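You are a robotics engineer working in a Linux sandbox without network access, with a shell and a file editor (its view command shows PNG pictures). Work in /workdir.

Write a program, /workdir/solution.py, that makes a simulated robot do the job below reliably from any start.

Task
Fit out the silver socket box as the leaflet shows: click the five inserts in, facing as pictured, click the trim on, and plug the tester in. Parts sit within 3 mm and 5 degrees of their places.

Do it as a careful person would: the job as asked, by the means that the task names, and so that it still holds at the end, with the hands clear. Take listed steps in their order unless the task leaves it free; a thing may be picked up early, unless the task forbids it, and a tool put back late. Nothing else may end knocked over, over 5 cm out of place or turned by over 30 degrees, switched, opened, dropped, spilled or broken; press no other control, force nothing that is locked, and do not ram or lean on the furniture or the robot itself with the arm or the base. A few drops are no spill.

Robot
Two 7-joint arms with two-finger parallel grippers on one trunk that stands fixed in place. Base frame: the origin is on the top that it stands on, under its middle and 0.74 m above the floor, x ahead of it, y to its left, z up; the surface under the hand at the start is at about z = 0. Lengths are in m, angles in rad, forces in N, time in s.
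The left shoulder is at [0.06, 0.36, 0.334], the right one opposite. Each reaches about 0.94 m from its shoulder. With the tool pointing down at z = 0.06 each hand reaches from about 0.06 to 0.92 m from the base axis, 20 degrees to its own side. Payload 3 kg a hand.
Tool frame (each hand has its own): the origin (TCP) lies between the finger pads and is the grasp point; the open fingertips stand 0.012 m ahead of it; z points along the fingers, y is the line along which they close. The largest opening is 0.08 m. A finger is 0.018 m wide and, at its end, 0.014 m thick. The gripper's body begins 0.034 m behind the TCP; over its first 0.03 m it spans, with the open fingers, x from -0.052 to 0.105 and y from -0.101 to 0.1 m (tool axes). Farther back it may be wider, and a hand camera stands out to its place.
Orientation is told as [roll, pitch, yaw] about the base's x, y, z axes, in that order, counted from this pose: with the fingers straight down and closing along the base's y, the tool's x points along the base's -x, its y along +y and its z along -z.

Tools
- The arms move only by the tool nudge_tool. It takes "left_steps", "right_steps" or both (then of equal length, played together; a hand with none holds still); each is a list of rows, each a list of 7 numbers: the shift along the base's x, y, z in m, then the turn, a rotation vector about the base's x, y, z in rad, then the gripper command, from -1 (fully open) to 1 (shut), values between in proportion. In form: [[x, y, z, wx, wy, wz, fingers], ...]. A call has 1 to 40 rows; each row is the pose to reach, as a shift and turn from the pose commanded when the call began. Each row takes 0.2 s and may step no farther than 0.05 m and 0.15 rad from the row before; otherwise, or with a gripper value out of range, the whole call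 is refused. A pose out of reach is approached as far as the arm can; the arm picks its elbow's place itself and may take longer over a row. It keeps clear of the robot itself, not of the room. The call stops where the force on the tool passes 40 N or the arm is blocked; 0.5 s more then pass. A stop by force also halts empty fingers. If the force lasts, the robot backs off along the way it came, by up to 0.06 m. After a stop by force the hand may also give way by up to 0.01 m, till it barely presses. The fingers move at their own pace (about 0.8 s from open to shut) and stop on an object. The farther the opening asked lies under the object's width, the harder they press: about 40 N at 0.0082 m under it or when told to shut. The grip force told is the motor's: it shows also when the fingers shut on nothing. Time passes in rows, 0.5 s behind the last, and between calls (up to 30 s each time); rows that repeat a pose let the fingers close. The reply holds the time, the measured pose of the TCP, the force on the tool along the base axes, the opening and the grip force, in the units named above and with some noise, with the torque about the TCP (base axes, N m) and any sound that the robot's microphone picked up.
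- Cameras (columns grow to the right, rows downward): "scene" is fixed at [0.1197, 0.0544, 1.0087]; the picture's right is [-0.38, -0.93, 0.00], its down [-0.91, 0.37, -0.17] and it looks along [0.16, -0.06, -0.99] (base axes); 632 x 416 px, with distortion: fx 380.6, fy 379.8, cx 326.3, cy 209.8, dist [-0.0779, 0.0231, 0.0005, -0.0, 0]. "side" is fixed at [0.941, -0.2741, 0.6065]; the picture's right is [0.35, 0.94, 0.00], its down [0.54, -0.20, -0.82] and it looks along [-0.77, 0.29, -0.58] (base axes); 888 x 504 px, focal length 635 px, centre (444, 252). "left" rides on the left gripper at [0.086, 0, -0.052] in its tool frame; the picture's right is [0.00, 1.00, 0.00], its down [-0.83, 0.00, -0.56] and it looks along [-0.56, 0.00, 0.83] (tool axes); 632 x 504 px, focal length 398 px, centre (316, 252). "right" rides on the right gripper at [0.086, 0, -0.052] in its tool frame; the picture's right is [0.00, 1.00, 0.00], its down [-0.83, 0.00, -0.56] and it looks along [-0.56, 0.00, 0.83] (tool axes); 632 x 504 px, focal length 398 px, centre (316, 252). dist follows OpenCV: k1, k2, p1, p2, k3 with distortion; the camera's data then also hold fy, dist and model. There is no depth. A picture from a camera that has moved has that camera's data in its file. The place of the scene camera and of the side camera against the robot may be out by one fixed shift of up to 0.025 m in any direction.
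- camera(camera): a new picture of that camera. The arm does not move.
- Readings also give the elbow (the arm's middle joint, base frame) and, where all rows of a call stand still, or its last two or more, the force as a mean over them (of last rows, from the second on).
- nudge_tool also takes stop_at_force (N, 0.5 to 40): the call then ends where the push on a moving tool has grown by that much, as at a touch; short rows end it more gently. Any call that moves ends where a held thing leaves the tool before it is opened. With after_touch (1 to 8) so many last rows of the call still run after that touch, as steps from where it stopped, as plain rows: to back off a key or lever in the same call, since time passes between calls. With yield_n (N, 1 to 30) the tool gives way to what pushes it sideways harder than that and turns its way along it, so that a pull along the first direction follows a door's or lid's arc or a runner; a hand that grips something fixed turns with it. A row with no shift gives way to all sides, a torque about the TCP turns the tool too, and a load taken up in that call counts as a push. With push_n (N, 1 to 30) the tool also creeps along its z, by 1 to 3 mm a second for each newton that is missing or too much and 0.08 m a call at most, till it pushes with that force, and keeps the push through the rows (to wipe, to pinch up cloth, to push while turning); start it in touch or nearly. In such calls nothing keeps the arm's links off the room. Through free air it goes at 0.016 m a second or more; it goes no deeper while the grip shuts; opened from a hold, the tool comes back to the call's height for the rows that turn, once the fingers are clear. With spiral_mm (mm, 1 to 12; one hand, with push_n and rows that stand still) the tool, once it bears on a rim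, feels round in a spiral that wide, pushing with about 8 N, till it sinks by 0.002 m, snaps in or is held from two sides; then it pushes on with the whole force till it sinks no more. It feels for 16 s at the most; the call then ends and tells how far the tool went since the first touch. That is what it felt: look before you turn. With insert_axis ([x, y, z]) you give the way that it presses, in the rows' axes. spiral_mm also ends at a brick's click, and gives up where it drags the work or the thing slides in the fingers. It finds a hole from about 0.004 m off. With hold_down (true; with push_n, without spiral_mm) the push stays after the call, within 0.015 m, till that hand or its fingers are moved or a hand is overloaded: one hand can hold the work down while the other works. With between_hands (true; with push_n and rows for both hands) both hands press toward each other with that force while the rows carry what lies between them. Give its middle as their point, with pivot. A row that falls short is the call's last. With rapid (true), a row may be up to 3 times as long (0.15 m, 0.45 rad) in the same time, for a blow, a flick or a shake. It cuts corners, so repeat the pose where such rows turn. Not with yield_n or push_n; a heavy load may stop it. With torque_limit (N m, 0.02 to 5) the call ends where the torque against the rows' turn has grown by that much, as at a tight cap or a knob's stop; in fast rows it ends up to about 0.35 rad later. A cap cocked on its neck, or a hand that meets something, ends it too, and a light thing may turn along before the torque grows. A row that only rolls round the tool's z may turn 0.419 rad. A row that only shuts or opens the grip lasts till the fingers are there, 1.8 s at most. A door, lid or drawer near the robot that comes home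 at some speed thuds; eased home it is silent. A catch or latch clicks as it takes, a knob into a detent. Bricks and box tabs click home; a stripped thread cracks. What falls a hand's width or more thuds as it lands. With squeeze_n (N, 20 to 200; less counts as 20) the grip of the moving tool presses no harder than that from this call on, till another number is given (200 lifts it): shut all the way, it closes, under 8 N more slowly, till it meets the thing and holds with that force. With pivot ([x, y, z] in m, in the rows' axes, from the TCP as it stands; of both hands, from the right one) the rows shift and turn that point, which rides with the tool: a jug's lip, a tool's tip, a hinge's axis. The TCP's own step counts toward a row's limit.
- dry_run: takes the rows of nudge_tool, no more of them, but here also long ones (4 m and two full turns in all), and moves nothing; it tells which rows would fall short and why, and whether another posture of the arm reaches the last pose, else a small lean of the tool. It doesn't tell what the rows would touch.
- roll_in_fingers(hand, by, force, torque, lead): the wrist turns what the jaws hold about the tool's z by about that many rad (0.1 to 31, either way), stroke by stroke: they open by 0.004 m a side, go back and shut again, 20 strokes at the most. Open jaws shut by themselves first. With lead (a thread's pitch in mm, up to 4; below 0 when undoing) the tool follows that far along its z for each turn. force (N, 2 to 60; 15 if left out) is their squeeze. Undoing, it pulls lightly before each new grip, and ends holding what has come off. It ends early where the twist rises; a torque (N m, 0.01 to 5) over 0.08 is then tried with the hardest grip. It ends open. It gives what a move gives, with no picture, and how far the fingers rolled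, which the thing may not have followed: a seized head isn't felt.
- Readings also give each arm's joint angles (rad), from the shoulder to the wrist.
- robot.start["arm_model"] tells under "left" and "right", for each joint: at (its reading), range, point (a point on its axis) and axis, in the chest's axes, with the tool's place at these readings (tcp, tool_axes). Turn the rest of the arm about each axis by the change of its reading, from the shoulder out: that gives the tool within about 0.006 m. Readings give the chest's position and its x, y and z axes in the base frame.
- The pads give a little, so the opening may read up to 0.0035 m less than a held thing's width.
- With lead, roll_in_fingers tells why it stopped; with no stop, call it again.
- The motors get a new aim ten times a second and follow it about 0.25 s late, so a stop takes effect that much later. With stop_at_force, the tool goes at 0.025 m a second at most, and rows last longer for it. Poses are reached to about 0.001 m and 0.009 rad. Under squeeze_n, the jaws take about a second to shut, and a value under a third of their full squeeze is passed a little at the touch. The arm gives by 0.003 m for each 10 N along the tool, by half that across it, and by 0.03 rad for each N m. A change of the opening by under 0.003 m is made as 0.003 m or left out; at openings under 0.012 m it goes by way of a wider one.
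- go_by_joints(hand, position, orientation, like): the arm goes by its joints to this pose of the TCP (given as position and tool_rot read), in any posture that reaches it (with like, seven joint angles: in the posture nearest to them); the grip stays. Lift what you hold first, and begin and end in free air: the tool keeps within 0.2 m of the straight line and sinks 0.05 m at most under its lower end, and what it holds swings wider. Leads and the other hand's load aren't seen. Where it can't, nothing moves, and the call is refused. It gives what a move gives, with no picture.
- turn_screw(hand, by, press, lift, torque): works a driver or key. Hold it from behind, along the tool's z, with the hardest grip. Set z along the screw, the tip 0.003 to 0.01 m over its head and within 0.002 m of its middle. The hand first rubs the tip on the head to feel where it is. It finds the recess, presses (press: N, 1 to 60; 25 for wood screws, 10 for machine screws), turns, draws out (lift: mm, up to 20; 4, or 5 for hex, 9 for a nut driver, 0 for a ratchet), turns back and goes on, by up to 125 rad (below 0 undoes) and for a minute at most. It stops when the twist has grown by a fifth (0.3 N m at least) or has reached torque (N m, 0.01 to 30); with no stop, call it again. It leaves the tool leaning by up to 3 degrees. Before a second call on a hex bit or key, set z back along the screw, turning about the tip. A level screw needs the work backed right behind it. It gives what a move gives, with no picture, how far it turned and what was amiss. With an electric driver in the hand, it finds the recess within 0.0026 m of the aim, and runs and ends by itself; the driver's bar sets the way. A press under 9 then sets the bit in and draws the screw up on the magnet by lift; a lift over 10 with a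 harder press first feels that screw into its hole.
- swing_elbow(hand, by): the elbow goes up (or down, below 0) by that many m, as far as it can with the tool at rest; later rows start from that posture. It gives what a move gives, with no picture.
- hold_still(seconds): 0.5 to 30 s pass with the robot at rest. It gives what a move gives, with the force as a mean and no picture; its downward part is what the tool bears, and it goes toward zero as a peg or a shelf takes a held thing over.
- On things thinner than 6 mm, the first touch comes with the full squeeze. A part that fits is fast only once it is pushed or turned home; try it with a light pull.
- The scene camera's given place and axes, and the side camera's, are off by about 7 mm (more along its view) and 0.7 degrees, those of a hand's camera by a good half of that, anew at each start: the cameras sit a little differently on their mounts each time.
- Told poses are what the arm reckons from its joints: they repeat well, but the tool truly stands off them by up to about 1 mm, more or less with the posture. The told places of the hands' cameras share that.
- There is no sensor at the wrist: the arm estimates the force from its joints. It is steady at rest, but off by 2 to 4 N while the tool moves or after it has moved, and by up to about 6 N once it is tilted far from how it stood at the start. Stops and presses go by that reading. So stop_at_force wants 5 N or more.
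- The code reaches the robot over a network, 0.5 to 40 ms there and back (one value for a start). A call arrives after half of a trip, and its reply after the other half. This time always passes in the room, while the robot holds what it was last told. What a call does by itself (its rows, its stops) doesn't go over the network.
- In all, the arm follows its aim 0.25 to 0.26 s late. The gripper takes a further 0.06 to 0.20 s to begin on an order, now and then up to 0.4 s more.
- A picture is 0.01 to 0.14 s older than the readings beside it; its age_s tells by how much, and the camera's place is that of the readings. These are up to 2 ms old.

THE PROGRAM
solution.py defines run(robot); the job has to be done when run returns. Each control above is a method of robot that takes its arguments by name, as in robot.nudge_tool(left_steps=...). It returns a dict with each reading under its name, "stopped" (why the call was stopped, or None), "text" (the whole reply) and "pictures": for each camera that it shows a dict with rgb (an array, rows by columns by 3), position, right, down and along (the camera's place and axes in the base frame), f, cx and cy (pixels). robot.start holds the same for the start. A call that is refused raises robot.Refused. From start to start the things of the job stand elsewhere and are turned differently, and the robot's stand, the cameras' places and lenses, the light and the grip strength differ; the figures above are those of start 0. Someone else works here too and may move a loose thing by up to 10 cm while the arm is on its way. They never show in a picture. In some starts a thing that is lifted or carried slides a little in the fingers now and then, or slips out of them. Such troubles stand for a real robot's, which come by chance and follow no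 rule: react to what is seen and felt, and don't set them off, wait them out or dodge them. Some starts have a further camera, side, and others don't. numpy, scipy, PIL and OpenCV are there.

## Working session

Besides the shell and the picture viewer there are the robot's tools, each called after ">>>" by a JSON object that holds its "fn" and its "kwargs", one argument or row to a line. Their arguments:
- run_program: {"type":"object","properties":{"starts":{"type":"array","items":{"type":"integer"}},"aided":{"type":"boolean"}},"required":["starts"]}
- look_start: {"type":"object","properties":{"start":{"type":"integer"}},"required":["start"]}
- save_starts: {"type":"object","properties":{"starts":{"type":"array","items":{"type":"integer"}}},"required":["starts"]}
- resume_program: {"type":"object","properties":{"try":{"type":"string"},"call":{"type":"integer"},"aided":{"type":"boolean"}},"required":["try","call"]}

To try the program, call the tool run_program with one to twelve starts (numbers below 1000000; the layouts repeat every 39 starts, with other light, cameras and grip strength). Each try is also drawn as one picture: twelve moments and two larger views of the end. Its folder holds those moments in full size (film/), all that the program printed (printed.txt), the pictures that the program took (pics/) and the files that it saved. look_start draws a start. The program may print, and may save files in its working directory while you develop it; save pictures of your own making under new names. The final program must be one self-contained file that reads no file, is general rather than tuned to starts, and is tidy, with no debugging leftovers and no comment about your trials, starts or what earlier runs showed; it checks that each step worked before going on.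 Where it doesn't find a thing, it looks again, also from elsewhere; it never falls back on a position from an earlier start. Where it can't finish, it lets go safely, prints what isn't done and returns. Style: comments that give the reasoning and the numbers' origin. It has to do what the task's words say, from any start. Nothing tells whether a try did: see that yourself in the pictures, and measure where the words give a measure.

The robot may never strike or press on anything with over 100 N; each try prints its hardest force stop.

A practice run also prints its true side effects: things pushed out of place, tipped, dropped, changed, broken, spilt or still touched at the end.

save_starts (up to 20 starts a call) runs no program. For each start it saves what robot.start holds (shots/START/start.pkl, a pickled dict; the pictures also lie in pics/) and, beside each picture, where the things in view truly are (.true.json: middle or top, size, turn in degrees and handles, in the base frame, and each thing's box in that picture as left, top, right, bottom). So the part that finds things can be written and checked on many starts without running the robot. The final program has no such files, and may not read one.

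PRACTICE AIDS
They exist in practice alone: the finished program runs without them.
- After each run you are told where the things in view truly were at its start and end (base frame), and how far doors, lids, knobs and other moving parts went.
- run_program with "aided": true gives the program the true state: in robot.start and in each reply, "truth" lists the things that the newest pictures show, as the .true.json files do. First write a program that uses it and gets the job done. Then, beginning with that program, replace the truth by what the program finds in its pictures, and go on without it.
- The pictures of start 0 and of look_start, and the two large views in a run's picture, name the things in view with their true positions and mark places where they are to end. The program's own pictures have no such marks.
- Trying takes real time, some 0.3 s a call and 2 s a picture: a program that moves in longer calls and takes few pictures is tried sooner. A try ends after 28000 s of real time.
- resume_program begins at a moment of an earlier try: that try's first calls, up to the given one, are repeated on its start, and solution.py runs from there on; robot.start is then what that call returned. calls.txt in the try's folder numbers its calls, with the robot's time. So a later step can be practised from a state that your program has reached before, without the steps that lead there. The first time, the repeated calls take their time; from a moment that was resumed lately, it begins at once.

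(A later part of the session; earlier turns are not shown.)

```bash
cd /workdir; ls dev dev/parts; wc -l dev/parts/*; cat dev/build.sh; cat dev/ed.py
```

```text
dev:
all.py
all2.sh
base0.py
blk.py
blk2.py
build.sh
c_before.py
cal0.pkl
common.py
ctx.sh
debug.py
dims.py
drop.py
e.py
e1.py
ed.py
exp1.py
exp2.py
exp_head.py
exp_tilt.py
held.py
kin0.py
lg.sh
lib.py
mkres.py
mont.py
o.txt
o1.txt
o2.txt
p1.txt
p2.txt
parts
parts_v1
parts_v2
parts_v3
parts_v4
plot.py
probe.py
reg.py
reg.txt
res.py
show.py
sn1.py
survey_prog.py
t1.py
t10.py
t11.py
t12.py
t2.py
t3.py
t4.py
t5.py
t6.py
t7.py
t8.py
t9.py
u1.py
u2.py
u3.py
u4.py
u5.py
u6.py
u7.py
u8.py
v1.py
v2.py
v3.py
v4.py
w1.py
w10.py
w2.py
w3.py
w4.py
w5.py
w6.py
w7.py
w8.py
w9.py
why.py
why2.py
why3.py
why4.py
why5.py
x1.py
x2.py
x3.py
x4.py
x5.py
x6.py
x7.py
x8.py
y1.py
y2.py
y3.py
y4.py
y5.py
y6.py

dev/parts:
a_head.py
b_shapes.py
c_vision.py
d_arm.py
e_plan.py
f_body.py
g_job.py
   128 dev/parts/a_head.py
   251 dev/parts/b_shapes.py
   561 dev/parts/c_vision.py
   131 dev/parts/d_arm.py
   473 dev/parts/e_plan.py
   115 dev/parts/f_body.py
   474 dev/parts/g_job.py
  2133 total
#!/bin/sh
cd /workdir/dev
if [ "$1" = final ]; then cat parts/*.py > ../solution.py; else cat parts/*.py debug.py $1 > ../solution.py; fi
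python -m py_compile ../solution.py && wc -l ../solution.py; date
def sub(part,old,new,end=None):
    import glob
    p=glob.glob(f'/workdir/dev/parts/{part}_*')[0];s=open(p).read()
    assert s.count(old)==1,(s.count(old),old)
    i=s.index(old);j=i+len(old) if end is None else s.index(end,i+1)
    open(p,'w').write(s[:i]+new+s[j:])
```

```bash
cd /workdir; cat dev/parts/a_head* dev/parts/b_shapes*
```

```text
"""Fit out the socket box: five inserts, the trim frame, then the tester.

Every thing is known by its shape and is found by fitting that shape to the edges in the hand
cameras' pictures. A planner picks hand, grip and path against a model of the arms and of what
was seen. Each step is checked by sight and touch and is repeated where it did not take.

Poses are 4 x 4 matrices in the base frame; lengths are in m unless they are multiplied by MM.
"""
import copy
import itertools
from collections import Counter, namedtuple

import cv2
import numpy as np
from scipy.spatial.transform import Rotation

MM = 0.001
DEG = np.pi / 180
X, Y, Z = np.eye(3)
HANDS = ("left", "right")
SIDE = {"left": 1, "right": -1}
# The tool's axes at roll = pitch = yaw = 0, and the hand camera's place and view in them.
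DOWN = np.diag([-1.0, 1.0, -1.0])
CAMERA_AT = np.array([0.086, 0, -0.052])
CAMERA_ALONG = np.array([-0.5625, 0, 0.8268])


# ---------------------------------------------------------------------------------- geometry

def turn(vector):
    return Rotation.from_rotvec(vector).as_matrix()


def turn_vector(matrix):
    return Rotation.from_matrix(matrix).as_rotvec()


def unit(v):
    return v / np.maximum(np.linalg.norm(v, axis=-1, keepdims=True), 1e-12)


def pose_at(position=(0, 0, 0), axes=np.eye(3)):
    pose = np.eye(4)
    pose[:3, :3], pose[:3, 3] = axes, position
    return pose


def inverse(pose):
    return pose_at(-pose[:3, 3] @ pose[:3, :3], pose[:3, :3].T)


def shifted(pose, shift):
    return pose_at(pose[:3, 3] + shift, pose[:3, :3])


def backed(tool, distance):
    """The tool pose drawn back along its fingers."""
    return shifted(tool, -distance * tool[:3, 2])


def transform(pose, points):
    """Points (n x 3) under one pose or under a stack of poses."""
    return points @ np.swapaxes(pose[..., :3, :3], -1, -2) + pose[..., None, :3, 3]


def offset(start, end):
    """Shift and rotation vector, in base axes, that take one pose to another."""
    return np.r_[end[:3, 3] - start[:3, 3], turn_vector(end[:3, :3] @ start[:3, :3].T)]


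def stepped(pose, step):
    return pose_at(pose[:3, 3] + step[:3], turn(step[3:]) @ pose[:3, :3])


def near(a, b, distance, angle):
    step = offset(a, b)
    return np.linalg.norm(step[:3]) <= distance and np.linalg.norm(step[3:]) <= angle


def line(start, step, count):
    """Evenly spaced poses from just after start to start + step."""
    steps = np.outer(np.arange(1, count + 1) / count, step)
    poses = np.tile(start, (count, 1, 1))
    poses[:, :3, :3] = turn(steps[:, 3:]) @ start[:3, :3]
    poses[:, :3, 3] += steps[:, :3]
    return poses


def grid(*axes):
    return np.array(list(itertools.product(*axes)), float)


class Solids:
    """A set of cuboids, each given as (pose, low corner, high corner) and maybe a padding."""

    def __init__(self, cuboids):
        self.cuboids = [(*cuboid, 0)[:4] for cuboid in cuboids]
        self.axes = np.array([p[:3, :3] for p, *_ in self.cuboids]).reshape(-1, 3, 3)
        self.middle = np.array([p[:3, 3] @ p[:3, :3] + np.add(lo, hi) / 2
                                for p, lo, hi, _ in self.cuboids]).reshape(-1, 1, 3)
        self.half = np.array([np.subtract(hi, lo) / 2
                              for _, lo, hi, _ in self.cuboids]).reshape(-1, 1, 3)
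        self.padding = np.array([cuboid[3] for cuboid in self.cuboids])

    def distance(self, points):
        """Signed distance from each point to the nearest cuboid."""
        flat = points.reshape(-1, 3).T
        nearest = np.full(flat.shape[1], np.inf)
        for axes, middle, half, padding in zip(self.axes, self.middle, self.half, self.padding):
            beyond = np.abs(axes.T @ flat - middle.T) - half.T
            outside = np.sqrt((np.maximum(beyond, 0) ** 2).sum(0))
            nearest = np.minimum(nearest, outside + np.minimum(beyond.max(0), 0) - padding)
        return nearest.reshape(points.shape[:-1])

    def near(self, point, radius):
        """Only the cuboids within the radius of the point."""
        beyond = np.abs(point @ self.axes - self.middle[:, 0]) - self.half[:, 0]
        return Solids(itertools.compress(self.cuboids, beyond.max(1) < radius + self.padding))

    def hide(self, points, eye):
        """Which points have a cuboid between them and the eye (the slab test)."""
        start = points @ self.axes - self.middle
        way = (eye - points) @ self.axes + 1e-12
        a, b = (-self.half - start) / way, (self.half - start) / way
        enter, leave = np.minimum(a, b).max(-1), np.maximum(a, b).min(-1)
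        return ((enter < leave) & (leave > 0) & (enter < 1)).any(0)


# ------------------------------------------------------------------------------------ shapes
# Sizes are the parts' own, in mm. Each part's axes are those of the leaflet's view from above:
# x to the right, y away from the reader, z up.

# For each colour, the mix of red, green and blue that drops where an area of that colour ends.
# The mixes for hues add up to nothing, so shadows on the grey bench leave no edge in them.
CHANNELS = {"light": (0.33, 0.33, 0.33), "dark": (-0.33, -0.33, -0.33), "red": (1, -0.5, -0.5),
            "green": (-0.7, 1, -0.3), "blue": (-0.7, -0.3, 1), "yellow": (0.6, 0.4, -1),
            "wood": (0.8, 0.2, -1), "any": (0.33, 0.33, 0.33)}
COLOURS = list(CHANNELS)
MIXES = np.array(list(CHANNELS.values()), np.float32)
ANY = COLOURS.index("any")      # for edges that may rise or drop, as on bare metal
# Hue and its tolerance (degrees), and the saturation from which on the colour is certain.
HUES = {"red": (0, 18, 0.4), "green": (140, 35, 0.35), "blue": (222, 20, 0.5),
        "yellow": (43, 12, 0.66), "wood": (32, 12, 0.3)}

# An OUTLINE shows only where the surface turns away from the camera; a BORDER parts two colours
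# on one face; a STROKE is a thin printed line.
OUTLINE, BORDER, STROKE = range(3)
EDGE = np.dtype([("point", float, 3), ("along", float, 3), ("face", float, 3),
                 ("other", float, 3), ("radius", float), ("colour", int), ("kind", int),
                 ("detail", bool)])
PATCH = np.dtype([("point", float, 3), ("face", float, 3), ("colour", int)])


def rectangle(x0, x1, y0, y1):
    return np.array([[x0, y0], [x1, y0], [x1, y1], [x0, y1]], float)


def circle(x, y, radius):
    count = int(np.clip(2 * radius, 8, 24))
    angles = np.arange(count) * 2 * np.pi / count
    return [x, y] + radius / np.cos(np.pi / count) * np.c_[np.cos(angles), np.sin(angles)]


class Shape:
    """A thing as cuboids (its bulk) and as sample points of its edges and colours (its look)."""

    def __init__(self, colour, spacing=4, ups=(Z,), twofold=True):
        self.colour, self.spacing = colour, spacing
        self.ups = np.array(ups)        # the own directions that can point up when it lies at rest
        self.twofold = twofold          # it is the same after half a turn about its z
        self.cuboids = []
        self.edges, self.patches = np.zeros(0, EDGE), np.zeros(0, PATCH)

    def edge(self, a, b, face, other, colour, kind=OUTLINE, radius=0.0, detail=False):
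        a, b = np.array(a, float), np.array(b, float)
        count = max(1, int(np.linalg.norm(b - a) / self.spacing))
        self.edges = np.append(self.edges, np.array(
            [((a + (b - a) * k / (count + 1)) * MM, unit(b - a), face, other, radius * MM,
              COLOURS.index(colour), kind, detail) for k in range(1, count + 1)], EDGE))

    def paint(self, points, face, colour):
        self.patches = np.append(self.patches, np.array(
            [(p * MM, face, COLOURS.index(colour)) for p in points], PATCH))

    def bulk(self, low, high):
        self.cuboids.append((np.multiply(low, MM), np.multiply(high, MM)))

    def walls(self, corners, bottom, top, colour, radius=0.0):
        """The outline of an upright prism; corners run anticlockwise, or clockwise for a hole."""
        normals = unit(np.cross(np.c_[np.roll(corners, -1, 0) - corners, np.zeros(4)], Z))
        for k, (a, b) in enumerate(zip(corners, np.roll(corners, -1, 0))):
            self.edge([*a, top], [*b, top], Z, normals[k], colour, radius=radius)
            self.edge([*a, bottom], [*b, bottom], -Z, normals[k], colour, radius=radius)
            if np.cross(normals[k - 1], normals[k])[2] > 0:
                self.edge([*a, bottom], [*a, top], normals[k - 1], normals[k], colour,
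                          radius=radius)

    def block(self, low, high, colour, radius=0.0):
        self.bulk(low, high)
        a, b = np.add(low, radius), np.subtract(high, radius)
        self.walls(rectangle(a[0], b[0], a[1], b[1]), a[2], b[2], colour, radius)
        counts = np.maximum(1, np.subtract(high, low) // 8).astype(int)
        spans = [lo + (hi - lo) * (np.arange(n) + 0.5) / n for lo, hi, n in zip(low, high, counts)]
        for axis in range(3):
            for sign, level in ((-1, low[axis]), (1, high[axis])):
                points = grid(*spans[:axis], [level], *spans[axis + 1:])
                self.paint(points, sign * np.eye(3)[axis], colour)

    def mark(self, corners, level, colour, kind=BORDER, proud=0.35):
        """Something printed on, or cut into, the top face."""
        level += proud
        for a, b in zip(corners, np.roll(corners, -1, 0)):
            outward = unit(np.cross([*(b - a), 0], Z))
            self.edge([*a, level], [*b, level], Z, outward, colour, kind, detail=True)
        if kind == BORDER:
            covered = [p["face"][2] > 0 and cv2.pointPolygonTest(
                corners.astype(np.float32), tuple(p["point"][:2] / MM), True) > -1
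                for p in self.patches]
            self.patches = self.patches[~np.array(covered, bool)]

    def in_hand(self):
        """The same shape on any ground and in the hand's shadow, where white looks grey."""
        shape = copy.deepcopy(self)
        shape.edges["colour"][shape.edges["kind"] == OUTLINE] = ANY
        shape.patches["colour"][shape.patches["colour"] == COLOURS.index("light")] = ANY
        return shape

    def placed(self, pose, grow=0.0):
        return [(pose, low - grow, high + grow) for low, high in self.cuboids]

    def corners(self):
        return np.vstack([grid(*zip(low, high)) for low, high in self.cuboids])

    def resting(self, place, axes, floor=0.0):
        """The pose with these axes whose lowest corner is on the floor."""
        return pose_at([*place[:2], floor - (self.corners() @ axes[2]).min()], axes)

    def bottom(self, pose):
        return transform(pose, self.corners())[:, 2].min()

    def nearest_up(self, pose):
        return self.ups[(self.ups @ pose[2, :3]).argmax()]

    def lean(self, pose):
        return np.arccos(min(self.nearest_up(pose) @ pose[2, :3], 1))


# An insert lies 4 degrees aslant on its sides, as its face plate is wider than its body.
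FLANKS = unit(np.array([X, -X, Y, -Y]) + 0.068 * Z)


def insert_shape(colour, marks, twofold=False):
    shape = Shape(colour, ups=(Z, *FLANKS, -Z), twofold=twofold)
    shape.block((-22.42, -22.42, 11), (22.42, 22.42, 19), colour, radius=0.8)
    shape.block((-20.38, -20.38, -19), (20.38, 20.38, 11), "dark", radius=1.1)
    for corners, *look in marks:
        shape.mark(corners, 19, *look)
    return shape


def tester_shape():
    shape = Shape("yellow", ups=(Y, -Y, X, -X, -Z))
    shape.block((-19.8, -17.8, -18.3), (19.8, 17.8, 17.5), "yellow", radius=4)
    for signs, k in itertools.product(grid(*[(-1, 1)] * 3), range(3)):
        corner, (face, a, b) = signs * (15.8, 13.8, 13.9) - 0.4 * Z, np.roll(np.diag(signs), k, 0)
        shape.edge(corner + a - b, corner - a + b, face, unit(a + b), "yellow", radius=4)
    for x in (-9.5, 9.5):
        shape.bulk((x - 2, -2, -37.5), (x + 2, 2, -17.5))
        for side, front in itertools.product((X, -X), (Y, -Y)):
            shape.edge((x, 0, -38), (x, 0, -17.5), side, front, "any", radius=1.9, detail=True)
        # Where the tips end tells best how the tester leans, so they count threefold.
        for side in (X, -X, Y, -Y) * 3:
            tip, along = np.array([x, 0, -35.7]), np.cross(side, Z)
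            shape.edge(tip - along, tip + along, -Z, side, "any", radius=1.9, detail=True)
    for x in (-8.5, 0, 8.5):
        shape.mark(circle(x, 0, 3.07), 17.5, "dark")
    return shape


PITCH = 52          # from bay to bay
BAYS = PITCH * np.arange(-2, 3)


def trim_shape(creases=False):
    """From very close, the creases between its top and the windows' walls show too."""
    shape = Shape("dark", spacing=8)
    shape.walls(rectangle(-134.7, 134.7, -27.85, 27.85), -2.95, 2.95, "dark", radius=1)
    for x in BAYS:
        window = rectangle(x - 23.1, x + 23.1, -23.1, 23.1)
        shape.walls(window[::-1], -3.95, 3.95, "dark")
        if creases:
            shape.mark(window, 3.95, "any", proud=0)
    for y in (-26.1, 26.1):
        shape.bulk((-136, y - 2.9, -4), (136, y + 2.9, 4))
        shape.paint(grid(np.linspace(-130, 130, 16), [y], [4]), Z, "dark")
    for x0, x1 in zip(np.r_[-136, BAYS + 23.2], np.r_[BAYS - 23.2, 136]):
        shape.bulk((x0, -23.2, -4), (x1, 23.2, 4))
        shape.paint(grid([(x0 + x1) / 2], [-12, 0, 12], [4]), Z, "dark")
    return shape


def box_shape():
    """Its origin is the middle of its top face."""
    shape = Shape("light")
    shape.bulk((-146, -30.5, -42), (146, 30.5, 0))
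    shape.bulk((-170, -12, -42), (170, 12, -36))
    for x in BAYS:
        shape.mark(rectangle(x - 20.75, x + 20.75, -20.75, 20.75), 0, "dark", proud=0)
    shape.paint(grid(np.linspace(-130, 130, 11), [-25, 25], [0]), Z, "light")
    shape.paint(grid(BAYS, [-8, 0, 8], [0]), Z, "dark")
    return shape


def stand_shape():
    shape = Shape("wood", spacing=5)
    shape.block((-30, -26, -12.5), (30, 26, 12.5), "wood")
    shape.mark(rectangle(-30, 30, -4.5, 4.5), 12.5, "dark", proud=0)
    return shape


def socket_marks(hole, ring):
    return [(circle(-9.5, 0, hole), "dark"), (circle(9.5, 0, hole), "dark"),
            (circle(0, 0, 18.05), ring, STROKE)]


INSERTS = ("red insert", "white insert", "black insert", "blue insert", "green insert")
PARTS = (*INSERTS, "trim", "tester")    # in the leaflet's order
SHAPES = {
    "red insert": insert_shape("red", [(circle(0, 6, 8), "light", BORDER, 0.9),
                                       (rectangle(-13.35, 13.35, -15.25, -9.65), "light")]),
    "white insert": insert_shape("light", socket_marks(3.2, "dark"), twofold=True),
    "black insert": insert_shape("dark", socket_marks(2.1, "light"), twofold=True),
    "blue insert": insert_shape("blue", [
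        (rectangle(-16.45, -2.95, 3.7, 10.15), "light", STROKE),
        (rectangle(2.95, 16.45, 3.7, 10.15), "light", STROKE),
        (rectangle(-4.55, 4.55, -10.85, -7.4), "light", STROKE)]),
    "green insert": insert_shape("green", [
        (rectangle(-14.1, 14.1, 9.55, 16.7), "light"),
        (np.array([[-7.1, 2.6], [-7.1, -8.75], [-3.05, -8.75], [-3.05, -12.75], [3.05, -12.75],
                   [3.05, -8.75], [7.1, -8.75], [7.1, 2.6]]), "dark")]),
    "tester": tester_shape(), "trim": trim_shape(), "box": box_shape(), "stand": stand_shape()}


def fitted_box(count):
    """The box together with the face plates of its first so many inserts."""
    shape = box_shape()
    for name, x in zip(INSERTS[:count], BAYS):
        shape.bulk((x - 22.5, -22.5, 0), (x + 22.5, 22.5, 8))
        for key in ("edges", "patches"):
            own, added = getattr(shape, key), getattr(SHAPES[name], key).copy()
            added["point"] += np.multiply((x, 0, -11), MM)
            covered = np.abs(own["point"][:, :2] / MM - (x, 0)).max(1) < 22.5
            setattr(shape, key, np.append(own[~covered], added[added["point"][:, 2] > 0]))
    return shape


# How the parts look in the hand. Only the trim is darker than whatever it is carried over.
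HELD = {name: SHAPES[name].in_hand() for name in (*INSERTS, "tester")}
HELD["trim"] = trim_shape(creases=True)
# How far each part goes into or onto its seat, and its points that have to find the way in.
DEPTH = {**dict.fromkeys(INSERTS, 30 * MM), "trim": 8 * MM, "tester": 20 * MM}
LEADING = {**dict.fromkeys(INSERTS, MM * grid((-20, 20), (-20, 20), [-19])),
           "trim": MM * grid((-104, 104), [0], [-4]), "tester": MM * grid((-9.5, 9.5), [0], [-37.5])}
BOX_TOP = 42 * MM
REST_TOP = 12 * MM              # of the wooden rest on which the trim is laid out
FACE_TOP = BOX_TOP + 8 * MM     # face plates and trim are equally thick and lie on the box
FACING = turn(-90 * DEG * Z)    # the leaflet's axes for a reader who stands where the robot does

# The leaflet is an A3 board that leans back at 62 degrees. It is located, as an obstacle, by its
# step numbers and drawings: mm to the right of its middle and up from its foot.
LEAN = turn(62 * DEG * X)
INK = MM * np.array(
    [(x, 259, 0) for x in (-190, -110, -53, -30, 50, 106, 130, 187)]
    + [(x, 204, 0) for x in (-157, -77, 82, 163)]
    + [(x, 126, 0) for x in (-190, -132, -110, -29, 29)]
    + [(-157, 66, 0), (4, 69, 0), (61, 77, 0), (86, 73, 0), (111, 68, 0)]
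    + [(x, 67, 0) for x in (141, 166, 191)]) @ LEAN.T
```

```bash
cd /workdir; cat dev/parts/g_job* | head -c 29000
```

```text
# --------------------------------------------------------------------------------------- job

SURE = 0.55             # agreement from which on a fit is believed; clutter stays under 0.45
CLEAR = 0.75            # from close by, a right pose scores more than this, a nearly right one less


class Scout:
    """Moves the empty hands about and keeps the bench's map true to what they see."""

    def __init__(self, robot):
        self.body = Body(robot)
        self.arms = self.body.arms
        self.bench = Bench([arm.shoulder for arm in self.arms.values()])
        self.planner = Planner(self.arms, self.bench)
        self.fitted = []
        self.lost = {}          # things that are not where they were, and their last poses

    def fold(self):
        """Leave the start: straight up to 0.15 m over the leaflet's top, then to the sides."""
        for hand in HANDS:
            tool = self.body.tool(hand)
            self.body.move(hand, [shifted(tool, max(0.42 - tool[2, 3], 0) * Z)])
        for hand in HANDS * 2:
            if not self.parked(hand):
                self.body.go(hand, self.arms[hand].pose(PARK), PARK)

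    def parked(self, hand):
        return np.abs(self.body.joints(hand) - PARK).max() < 0.15

    def park(self, hand):
        if not self.parked(hand):
            self._follow(hand, PARK)

    def travel(self, hand, posture):
        self.park(HANDS[hand == "left"])
        self._follow(hand, posture)

    def _follow(self, hand, posture):
        body, arm = self.body, self.arms[hand]
        # Short legs leave the robot no choice of another way; where it refuses, shorter ones follow.
        for leg in (1.2, 0.6, 0.3):
            path = self.planner.joint_path(hand, body.joints(hand), posture, body.gap(hand))
            if path is None:
                body.withdraw(hand, 0.02)
                continue
            stops = [q for a, b in zip([body.joints(hand), *path], path)
                     for q in np.linspace(a, b, int(np.abs(b - a)[:6].max() / leg) + 2)[1:]]
            if all(body.go(hand, arm.pose(q), q) for q in stops):
                return
            if body.reading["stopped"]:
                break
        self.planner.refused[hand].append(posture)
        raise Trouble(f"the {hand} arm found no way")

    def stand_at(self, tools, hands=HANDS, back=0.0):
        """Bring an open hand to, or that far short of, one of the tool poses; early ones first."""
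        solids = self.bench.solids()
        tools = [tool for tool in tools if tool[0, 3] > 0 and clearance(solids, tool, PALM) > 4 * MM
                 and clearance(solids, backed(tool, back), hand_balls(OPEN)) > AMPLE]
        stances = [stance for hand in hands
                   for stance in self.planner.stances(hand, tools, self.body.joints(hand), back)]
        if not stances:
            raise Trouble("no arm can stand there")
        stance = min(stances, key=lambda s: s.cost + 0.5 * self.parked(s.hand) + 0.02 * s.index)
        self.travel(stance.hand, stance.posture)
        self.body.set_gap(stance.hand, OPEN)
        return stance.hand

    def look_at(self, target, distance, yaws, slant, hands=HANDS):
        tools = [looking(target, distance, yaw * DEG, slant * DEG) for yaw in yaws]
        return self.body.picture(self.stand_at(tools, hands))

    def tour(self, places, distance):
        """Pictures of each place from two sides, as far as the arms get there."""
        tall = Solids(self.bench.trunk)
        for place in places:
            tools = [looking(place, distance + more, yaw * DEG, slant * DEG) for more in (0, 0.07)
                     for slant in (20, 5, 35) for yaw in range(0, 360, 45)]
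            tools = [t for t in tools if not tall.hide(place[None], transform(t, CAMERA_AT[None])[0])]
            for _ in range(2):
                try:
                    view = self.body.picture(self.stand_at(tools))
                except Trouble:
                    continue
                tools = [tool for tool in tools if tool[:3, 1] @ view.tool[:3, 1] < 0.3]
                yield view

    def wider_tour(self):
        """From 0.42 m a picture takes in half a metre or more; the bench is 1.2 m by 0.9 m."""
        middle = self.bench.poses["box"][1, 3] if "box" in self.bench.poses else 0
        return self.tour(grid((0.14, 0.42), middle + np.array([0, 0.33, -0.33]), [0.04]), 0.42)

    def survey(self):
        """Find everything from above, and true the hand cameras on the empty box."""
        bench, views = self.bench, []
        for hand, side in SIDE.items():
            for target, distance, slant in (((0.28, 0.22 * side, 0), 0.5, 0),
                                            ((0.5, 0.1 * side, 0), 0.55, 22)):
                views.append(self.look_at(np.array(target), distance, [0], slant, [hand]))
        bench.leaflet = find_leaflet(views[1::2]).pose
        turns = [turn(yaw * DEG * Z) @ FACING for yaw in range(-30, 31, 2)]
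        for batch in itertools.chain([views], ([view] for view in self.wider_tour())):
            box = find_long(batch, SHAPES["box"], turns, bench.things())
            if box.score > SURE:
                break
        else:
            raise Trouble("the socket box is nowhere to be seen")
        bench.place_box([box.pose])
        bench.place_box([self.true_camera(hand) for hand in reversed(HANDS)])
        for name in ("trim", "stand", "tester", *sorted(INSERTS, key=lambda n: "black" in n)):
            fit = best_of(find(name, view, bench.things()) for view in views)
            if fit.score > SURE:
                bench.poses[name] = fit.pose
            else:
                self.lost[name] = None if fit.score < 0.35 else fit.pose
        self.seek_lost()
        if "trim" in bench.poses:
            bench.rest = shifted(bench.poses["trim"], -bench.poses["trim"][2, 3] * Z)

    def true_camera(self, hand):
        """Calibrate on up to four views, at least 50 degrees apart. Gives the box as they show it."""
        views, box = [], self.bench.poses["box"]
        for x in 0.04 * np.array([1, -1, -1, 1]):
            tools = [looking(box[:3, 3] + x * box[:3, 0], distance, yaw * DEG, 30 * DEG)
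                     for distance in (0.19, 0.26) for yaw in range(0, 360, 20)]
            tools = [t for t in tools if all(t[:3, 1] @ view.tool[:3, 1] < 0.64 for view in views)]
            try:
                views.append(self.body.picture(self.stand_at(tools, [hand])))
            except Trouble:
                continue
        fit = calibrate(views, box) if len(views) > 1 else NOTHING
        if fit.score < SURE:
            raise Trouble(f"the {hand} camera could not be trued on the box")
        return fit.pose

    def lose(self, name):
        self.lost[name] = self.bench.poses.pop(name, None)

    def seek_lost(self):
        """Look for each lost thing about where it was, then all over the bench."""
        for name, last in list(self.lost.items()):
            pose = None if last is None else self.seek(name, self.tour([np.r_[last[:2, 3], 0.04]], 0.3))
            pose = self.seek(name, self.wider_tour()) if pose is None else pose
            del self.lost[name]
            if pose is not None:
                self.bench.poses[name] = pose

    def seek(self, name, tour):
        """The pose in which a tour shows a thing, or None. Odd finds get a closer look."""
        shape, others, sockets = SHAPES[name], self.bench.things(name), self.bench.sockets(name)
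        views = []
        for view in tour:
            views.append(view)
            fit = best_of([find(name, view, others), find_seated(view, shape, sockets, others)])
            if fit.score > 0.7:
                return fit.pose
        fits = find_fallen(name, views, others) if views else ()
        for _, guess in distinct([fit for fit in fits if fit.score > 8], 3):
            close = list(self.tour([guess[:3, 3]], 0.3 if name == "trim" else 0.19))
            if (pose := confirm(close + views, shape, guess, others)) is not None:
                return pose
        return None

    def glance(self, hand, target):
        """Check the loose things that the hand sees well against the map."""
        view, bench = self.body.picture(hand), self.bench
        for name, pose in list(bench.poses.items()):
            shape, others = SHAPES[name], bench.things(name)
            if (name in ("box", *self.fitted) or np.linalg.norm(pose[:3, 3] - view.eye) > 0.32
                    or colour_agreement([view], shape, pose, others)[1] < 0.5):
                continue
            fit = refit([view], shape, pose, others)
            if fit.score < SURE:
                fit = best_of([fit, find(name, view, others)])
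            if fit.score < CLEAR and name == target and name != "trim":
                other = find_tumbled([view], shape, pose[:3, 3], others, max(shape.bottom(pose), 0))
                if evidence([view], shape, other, others) > evidence([view], shape, fit, others) + 4:
                    fit = other
            if fit.score > SURE:
                bench.poses[name] = fit.pose
            elif fit.score < (0.45 if name == target else 0.35):
                self.lose(name)


class Fitter(Scout):
    """Takes the parts to their seats and presses them home."""

    def fit(self, name):
        """Bring one part home, starting afresh from what is seen whenever a step fails."""
        barred, clicks, troubles = [], self.body.clicks, Counter()
        for _ in range(24):
            try:
                self.seek_lost()
                if name not in self.bench.poses:
                    self.lose(name)
                    raise Trouble("it is nowhere to be seen")
                if self.entered(name):
                    self.press(name, clicks)
                    self.fitted.append(name)
                    return
                self.transfer(self.approach(self.choose(name, barred)))
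                barred.clear()
            except Trouble as trouble:
                print(f"{name}: {trouble}")
                troubles[str(trouble)] += 1
                if troubles[str(trouble)] > 6:
                    break
        raise Trouble(f"the {name} could not be fitted")

    def entered(self, name, height=None):
        """Whether the part stands in its seat the right way round, at most that much proud."""
        pose = self.bench.poses[name]
        for goal in self.planner.seats(name):
            step = offset(goal.pose, pose)
            if (np.hypot(*step[:2]) < 3 * MM and np.linalg.norm(step[3:]) < 5 * DEG
                    and step[2] < (height or DEPTH[name] - 1.5 * MM)):
                return True
        return False

    def choose(self, name, barred):
        """Plan the next move. Its grip is barred, so that another is tried should it fail."""
        now = {hand: self.body.joints(hand) for hand in HANDS}
        plan = self.planner.next_move(name, now, barred) or self.planner.make_room(name, now, barred)
        if plan is None:
            barred.clear()
            self.lose(name)
            raise Trouble("no way to take it")
        barred.append((plan.hand, self.bench.poses[plan.name] @ plan.grip.hold))
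        return plan

    def approach(self, plan):
        """Stand off the part and make sure that the plan still holds."""
        bench, name, pose = self.bench, plan.name, self.bench.poses[plan.name]
        self.travel(plan.hand, plan.posture)
        self.body.set_gap(plan.hand, OPEN)
        self.glance(plan.hand, name)
        if self.lost or not near(pose, bench.poses[name], 6 * MM, 6 * DEG):
            raise Trouble("things do not lie as they did")
        grip = next(self.planner.takeable(name, bench.poses[name], [plan.grip], SCANT), None)
        if grip is None:
            raise Trouble("the fingers have less room than it seemed")
        return plan._replace(grip=grip)

    def transfer(self, plan):
        """One move of a part in one grip. If it fails on the way, the part goes back."""
        body, poses = self.body, self.bench.poses
        name, hand, grip, trail = plan.name, plan.hand, plan.grip, []
        try:
            self.straddle(hand, poses[name] @ grip.hold, grip)
            grip = self.between_pads(name, hand, grip)[0]
            if not near(grip.hold, plan.grip.hold, 5 * MM, 8 * DEG):
                raise Trouble("it does not lie as it did")
            task = hand, name, grip, body.tool(hand), body.joints(hand), [self.end(name, grip, plan.goal)]
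            way = self.planner.carry(*task, AMPLE) or self.planner.carry(*task, SCANT)
            if way is None:
                raise Trouble("no way to carry it")
            self.close(hand, grip)
            self.haul(hand, grip, way[2], trail)
            grip = (self.insert if plan.goal.slack else self.put_down)(name, hand, grip, plan.goal)
            proud = offset(plan.goal.pose @ grip.hold, body.tool(hand))[2]
            poses[name] = shifted(plan.goal.pose, proud * Z * bool(plan.goal.slack))
        except Trouble:
            if self.holds(hand, grip):
                body.move(hand, trail[:0:-1], 0.02)
            if self.holds(hand, grip):
                body.move(hand, trail[:1], 0.003, stop_at_force=8)
            if trail:
                poses[name] = body.tool(hand) @ inverse(grip.hold)
            self.lose(name)
            raise
        finally:
            self.let_go(hand, grip)

    def holds(self, hand, grip):
        """The pads give by up to 3.5 mm. In a crooked grip a block may twist to its least width."""
        least = (35 * MM if grip.crooked else grip.width) - 4 * MM
        return self.body.asked_gap[hand] == 0 and least < self.body.gap(hand) < grip.width + 2 * MM

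    def straddle(self, hand, take, grip):
        body = self.body
        body.set_gap(hand, grip.opening)
        if not (body.move(hand, [backed(take, 0.035)], 0.005, stop_at_force=10)
                and body.move(hand, [take], 0.003, stop_at_force=8)):
            raise Trouble("the fingers did not get round it")

    def close(self, hand, grip):
        self.body.set_gap(hand, 0)
        if not self.holds(hand, grip):
            raise Trouble("the fingers did not close on it")

    def check_held(self, hand, grip):
        if not self.holds(hand, grip):
            raise Trouble("it left the fingers")

    def between_pads(self, name, hand, grip):
        """The grip as a new picture shows it, since parts slide in the fingers; and the picture."""
        view = self.body.picture(hand)
        others = Solids(self.bench.things(name)).near(view.tool[:3, 3], 0.1).cuboids
        shape, pose = HELD[name], view.tool @ inverse(grip.hold)
        if Solids(others).hide(transform(pose, shape.patches["point"]), view.eye).mean() > 0.8:
            return grip, view       # something stands between it and the camera
        may_swing = self.holds(hand, grip) or shape.lean(pose) > 3 * DEG
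        fit = find_held(view, shape, grip.hold, others, may_swing)
        if fit.score < 0.35:
            raise Trouble("it cannot be made out between the fingers")
        return grip._replace(hold=inverse(fit.pose) @ view.tool), view

    def haul(self, hand, grip, path, trail):
        """Carry along the path, and add to the trail as much of it as was gone."""
        for _ in range(3):
            rest = path[len(trail):]
            arrived = self.body.move(hand, rest, 0.02)
            misses = [np.linalg.norm(offset(self.body.tool(hand), pose) * PACES) for pose in rest]
            trail += list(rest[:len(rest) if arrived else np.argmin(misses)])
            self.check_held(hand, grip)
            if arrived:
                return
            if self.body.reading["stopped"]:
                break
        raise Trouble("the arm did not get there")

    def end(self, name, grip, goal):
        ends = self.planner.ends(name, grip, [goal], SCANT)
        if not ends:
            raise Trouble("held like this it cannot be let go")
        return ends[0]

    def box_in(self, view, guess, name, pose):
        """The box as it shows in the same picture as a part in that pose, so that errors cancel."""
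        around = self.bench.things(name, "box", *INSERTS[:len(self.fitted)])
        around += SHAPES[name].placed(pose, MM)
        return refine([view], fitted_box(len(self.fitted)), guess, around, FIXED, doubt=3.5 * MM).pose

    def put_down(self, name, hand, grip, goal):
        """Lower the held part until it stands. Gives the grip as last seen."""
        body = self.body
        seen = grip if grip.crooked else self.between_pads(name, hand, grip)[0]
        if self.planner.ends(name, seen, [goal], SCANT):
            grip = seen
        release = self.end(name, grip, goal)[2]
        if body.move(hand, [shifted(release, 0.03 * Z)], 0.005, stop_at_force=8):
            body.move(hand, [release], 0.002, stop_at_force=6)
        self.check_held(hand, grip)
        if not near(body.tool(hand), release, 0.01, 3 * DEG):
            raise Trouble("it could not be set down")
        return grip

    def insert(self, name, hand, grip, goal):
        """Lower the held part into its seat until it can be let go. Gives the grip as last seen."""
        body, box = self.body, self.bench.poses["box"]
        seat = inverse(box) @ goal.pose
        for _ in range(3):
            for _ in range(2):
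                grip, view = self.between_pads(name, hand, grip)
                box = self.box_in(view, box, name, view.tool @ inverse(grip.hold))
                release = self.end(name, grip, goal)[2][2, 3]
                mouth = shifted(box @ seat @ grip.hold, DEPTH[name] * Z)
                poised = shifted(mouth, 3 * MM * Z)
                if not near(body.tool(hand), poised, 1.5 * MM, DEG):
                    body.move(hand, [poised], 4 * MM, stop_at_force=8)
                self.check_held(hand, grip)
            body.settle(hand, poised, transform(inverse(grip.hold), LEADING[name]))
            if self.ease_in(hand, grip, release, mouth[2, 3] - max(DEPTH[name] / 4, 3.5 * MM)):
                return grip
            body.move(hand, [shifted(body.tool(hand), 0.015 * Z)], 0.005)
            self.check_held(hand, grip)
        raise Trouble("it does not enter its seat")

    def ease_in(self, hand, grip, release, guided):
        """Lower the tool toward the release height; whether it got down to the guided height."""
        body = self.body
        aim = body.tool(hand)[:3, 3]
        for tries in range(3):
            if tries:
                # Seats have only 0.5 mm of play, but their bevels push the hand the right way.
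                shift = (body.tool(hand)[:3, 3] - aim) * [1, 1, 0]
                body.wiggle(hand, shift)
                aim = aim + shift
            self.check_held(hand, grip)
            body.lower(hand, release, 10)
            self.check_held(hand, grip)
            if body.tool(hand)[2, 3] < guided:
                return True
        return False

    def let_go(self, hand, grip):
        body = self.body
        if body.asked_gap[hand] == 0:
            body.set_gap(hand, min(max(body.gap(hand), grip.width) + 8 * MM, OPEN))
        body.withdraw(hand, 0.06)

    def press(self, name, clicks):
        """Push a part home that has entered its seat, and see that it is.

        It is pushed in the grip: under flat fingertips the arm would hit the stop hard when the
        clips let it in."""
        body, bench, seat = self.body, self.bench, self.bench.seat(name)
        choices = pushing_grips(name)
        above = 0.06 + max(bench.poses[name][2, 3] - seat[2, 3], 0)
        hand = self.stand_at([seat @ grip.hold for grip in choices], back=above)
        grip = min(choices, key=lambda g: np.linalg.norm(offset(body.tool(hand), seat @ g.hold)))
        home = self.check_seated(name, body.picture(hand), DEPTH[name] - 1.5 * MM) @ grip.hold
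        # Before it clicks, a part rests at least 1 mm proud.
        take = shifted(home, max(bench.poses[name][2, 3] - seat[2, 3], MM) * Z)
        try:
            self.straddle(hand, take, grip)
            self.close(hand, grip)
            # Push fits take up to 25 N, and the reading may be 4 N off.
            for force in (31, 36):
                self.push(hand, home, force)
                if body.clicks > clicks:
                    break
            else:
                self.try_pull(hand)
                self.push(hand, home, force)
        except Trouble:
            self.lose(name)
            raise
        finally:
            self.let_go(hand, grip)
        # The trim shows whole only along its length.
        distance, yaws = (0.24, (90, -90, 60, -60, 30, -30)) if name == "trim" else (0.17, range(0, 360, 45))
        self.check_seated(name, self.look_at(seat[:3, 3], distance, yaws, 30), 2 * MM)
        bench.poses[name] = seat

    def push(self, hand, home, force):
        """Bear down slowly up to the force; arm and pads give by up to 5 mm for each 10 N."""
        body = self.body
        way, limit = body.tool(hand)[2, 3] - home[2, 3] + force * 0.5 * MM, body.force(hand)[2] + force
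        for rows in np.array_split(np.full(int(way / (0.5 * MM)), -0.5 * MM), int(way / 0.02) + 1):
            growth = float(np.clip(limit - body.force(hand)[2], 5, force))
            if not body.rows(hand, np.outer(rows.cumsum(), UP), stop_at_force=growth):
                return
        raise Trouble("nothing bore up against the push")

    def try_pull(self, hand):
        """Take the weight off the part, then pull by 2 mm: a fast part holds with up to 7 N."""
        body = self.body
        for _ in range(3):
            body.rows(hand, [body.force(hand)[2] * 0.25 * MM * UP])
        height = body.tool(hand)[2, 3]
        body.rows(hand, np.outer((0.7, 1.4, 2), MM * UP))
        if body.tool(hand)[2, 3] > height + MM:
            raise Trouble("it has not clicked in")

    def check_seated(self, name, view, height):
        """See that a part is in its seat, at most that much proud. Gives the seat as seen."""
        bench, box = self.bench, self.bench.poses["box"]
        drift = self.box_in(view, box, name, bench.poses[name]) @ inverse(box)
        view.place(inverse(drift) @ view.told)
        fit = find_seated(view, SHAPES[name], (bench.seat(name), bench.poses[name]), bench.things(name))
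        bench.poses[name] = fit.pose
        if fit.score < 0.4 or not self.entered(name, height):
            self.lose(name)
            raise Trouble("it does not sit in its place")
        return drift @ bench.seat(name)


def run(robot):
    fitter = Fitter(robot)
    try:
        fitter.fold()
        fitter.survey()
        for name in PARTS:
            fitter.fit(name)
    except Trouble as trouble:
        print(f"Stopped: {trouble}.")
    for hand in HANDS:
        try:
            fitter.park(hand)
        except Trouble as trouble:
            print(f"Not parked: {trouble}.")
    missing = [name for name in PARTS if name not in fitter.fitted]
    print("Not fitted: " + ", ".join(missing) if missing else "All parts are fitted.")
```

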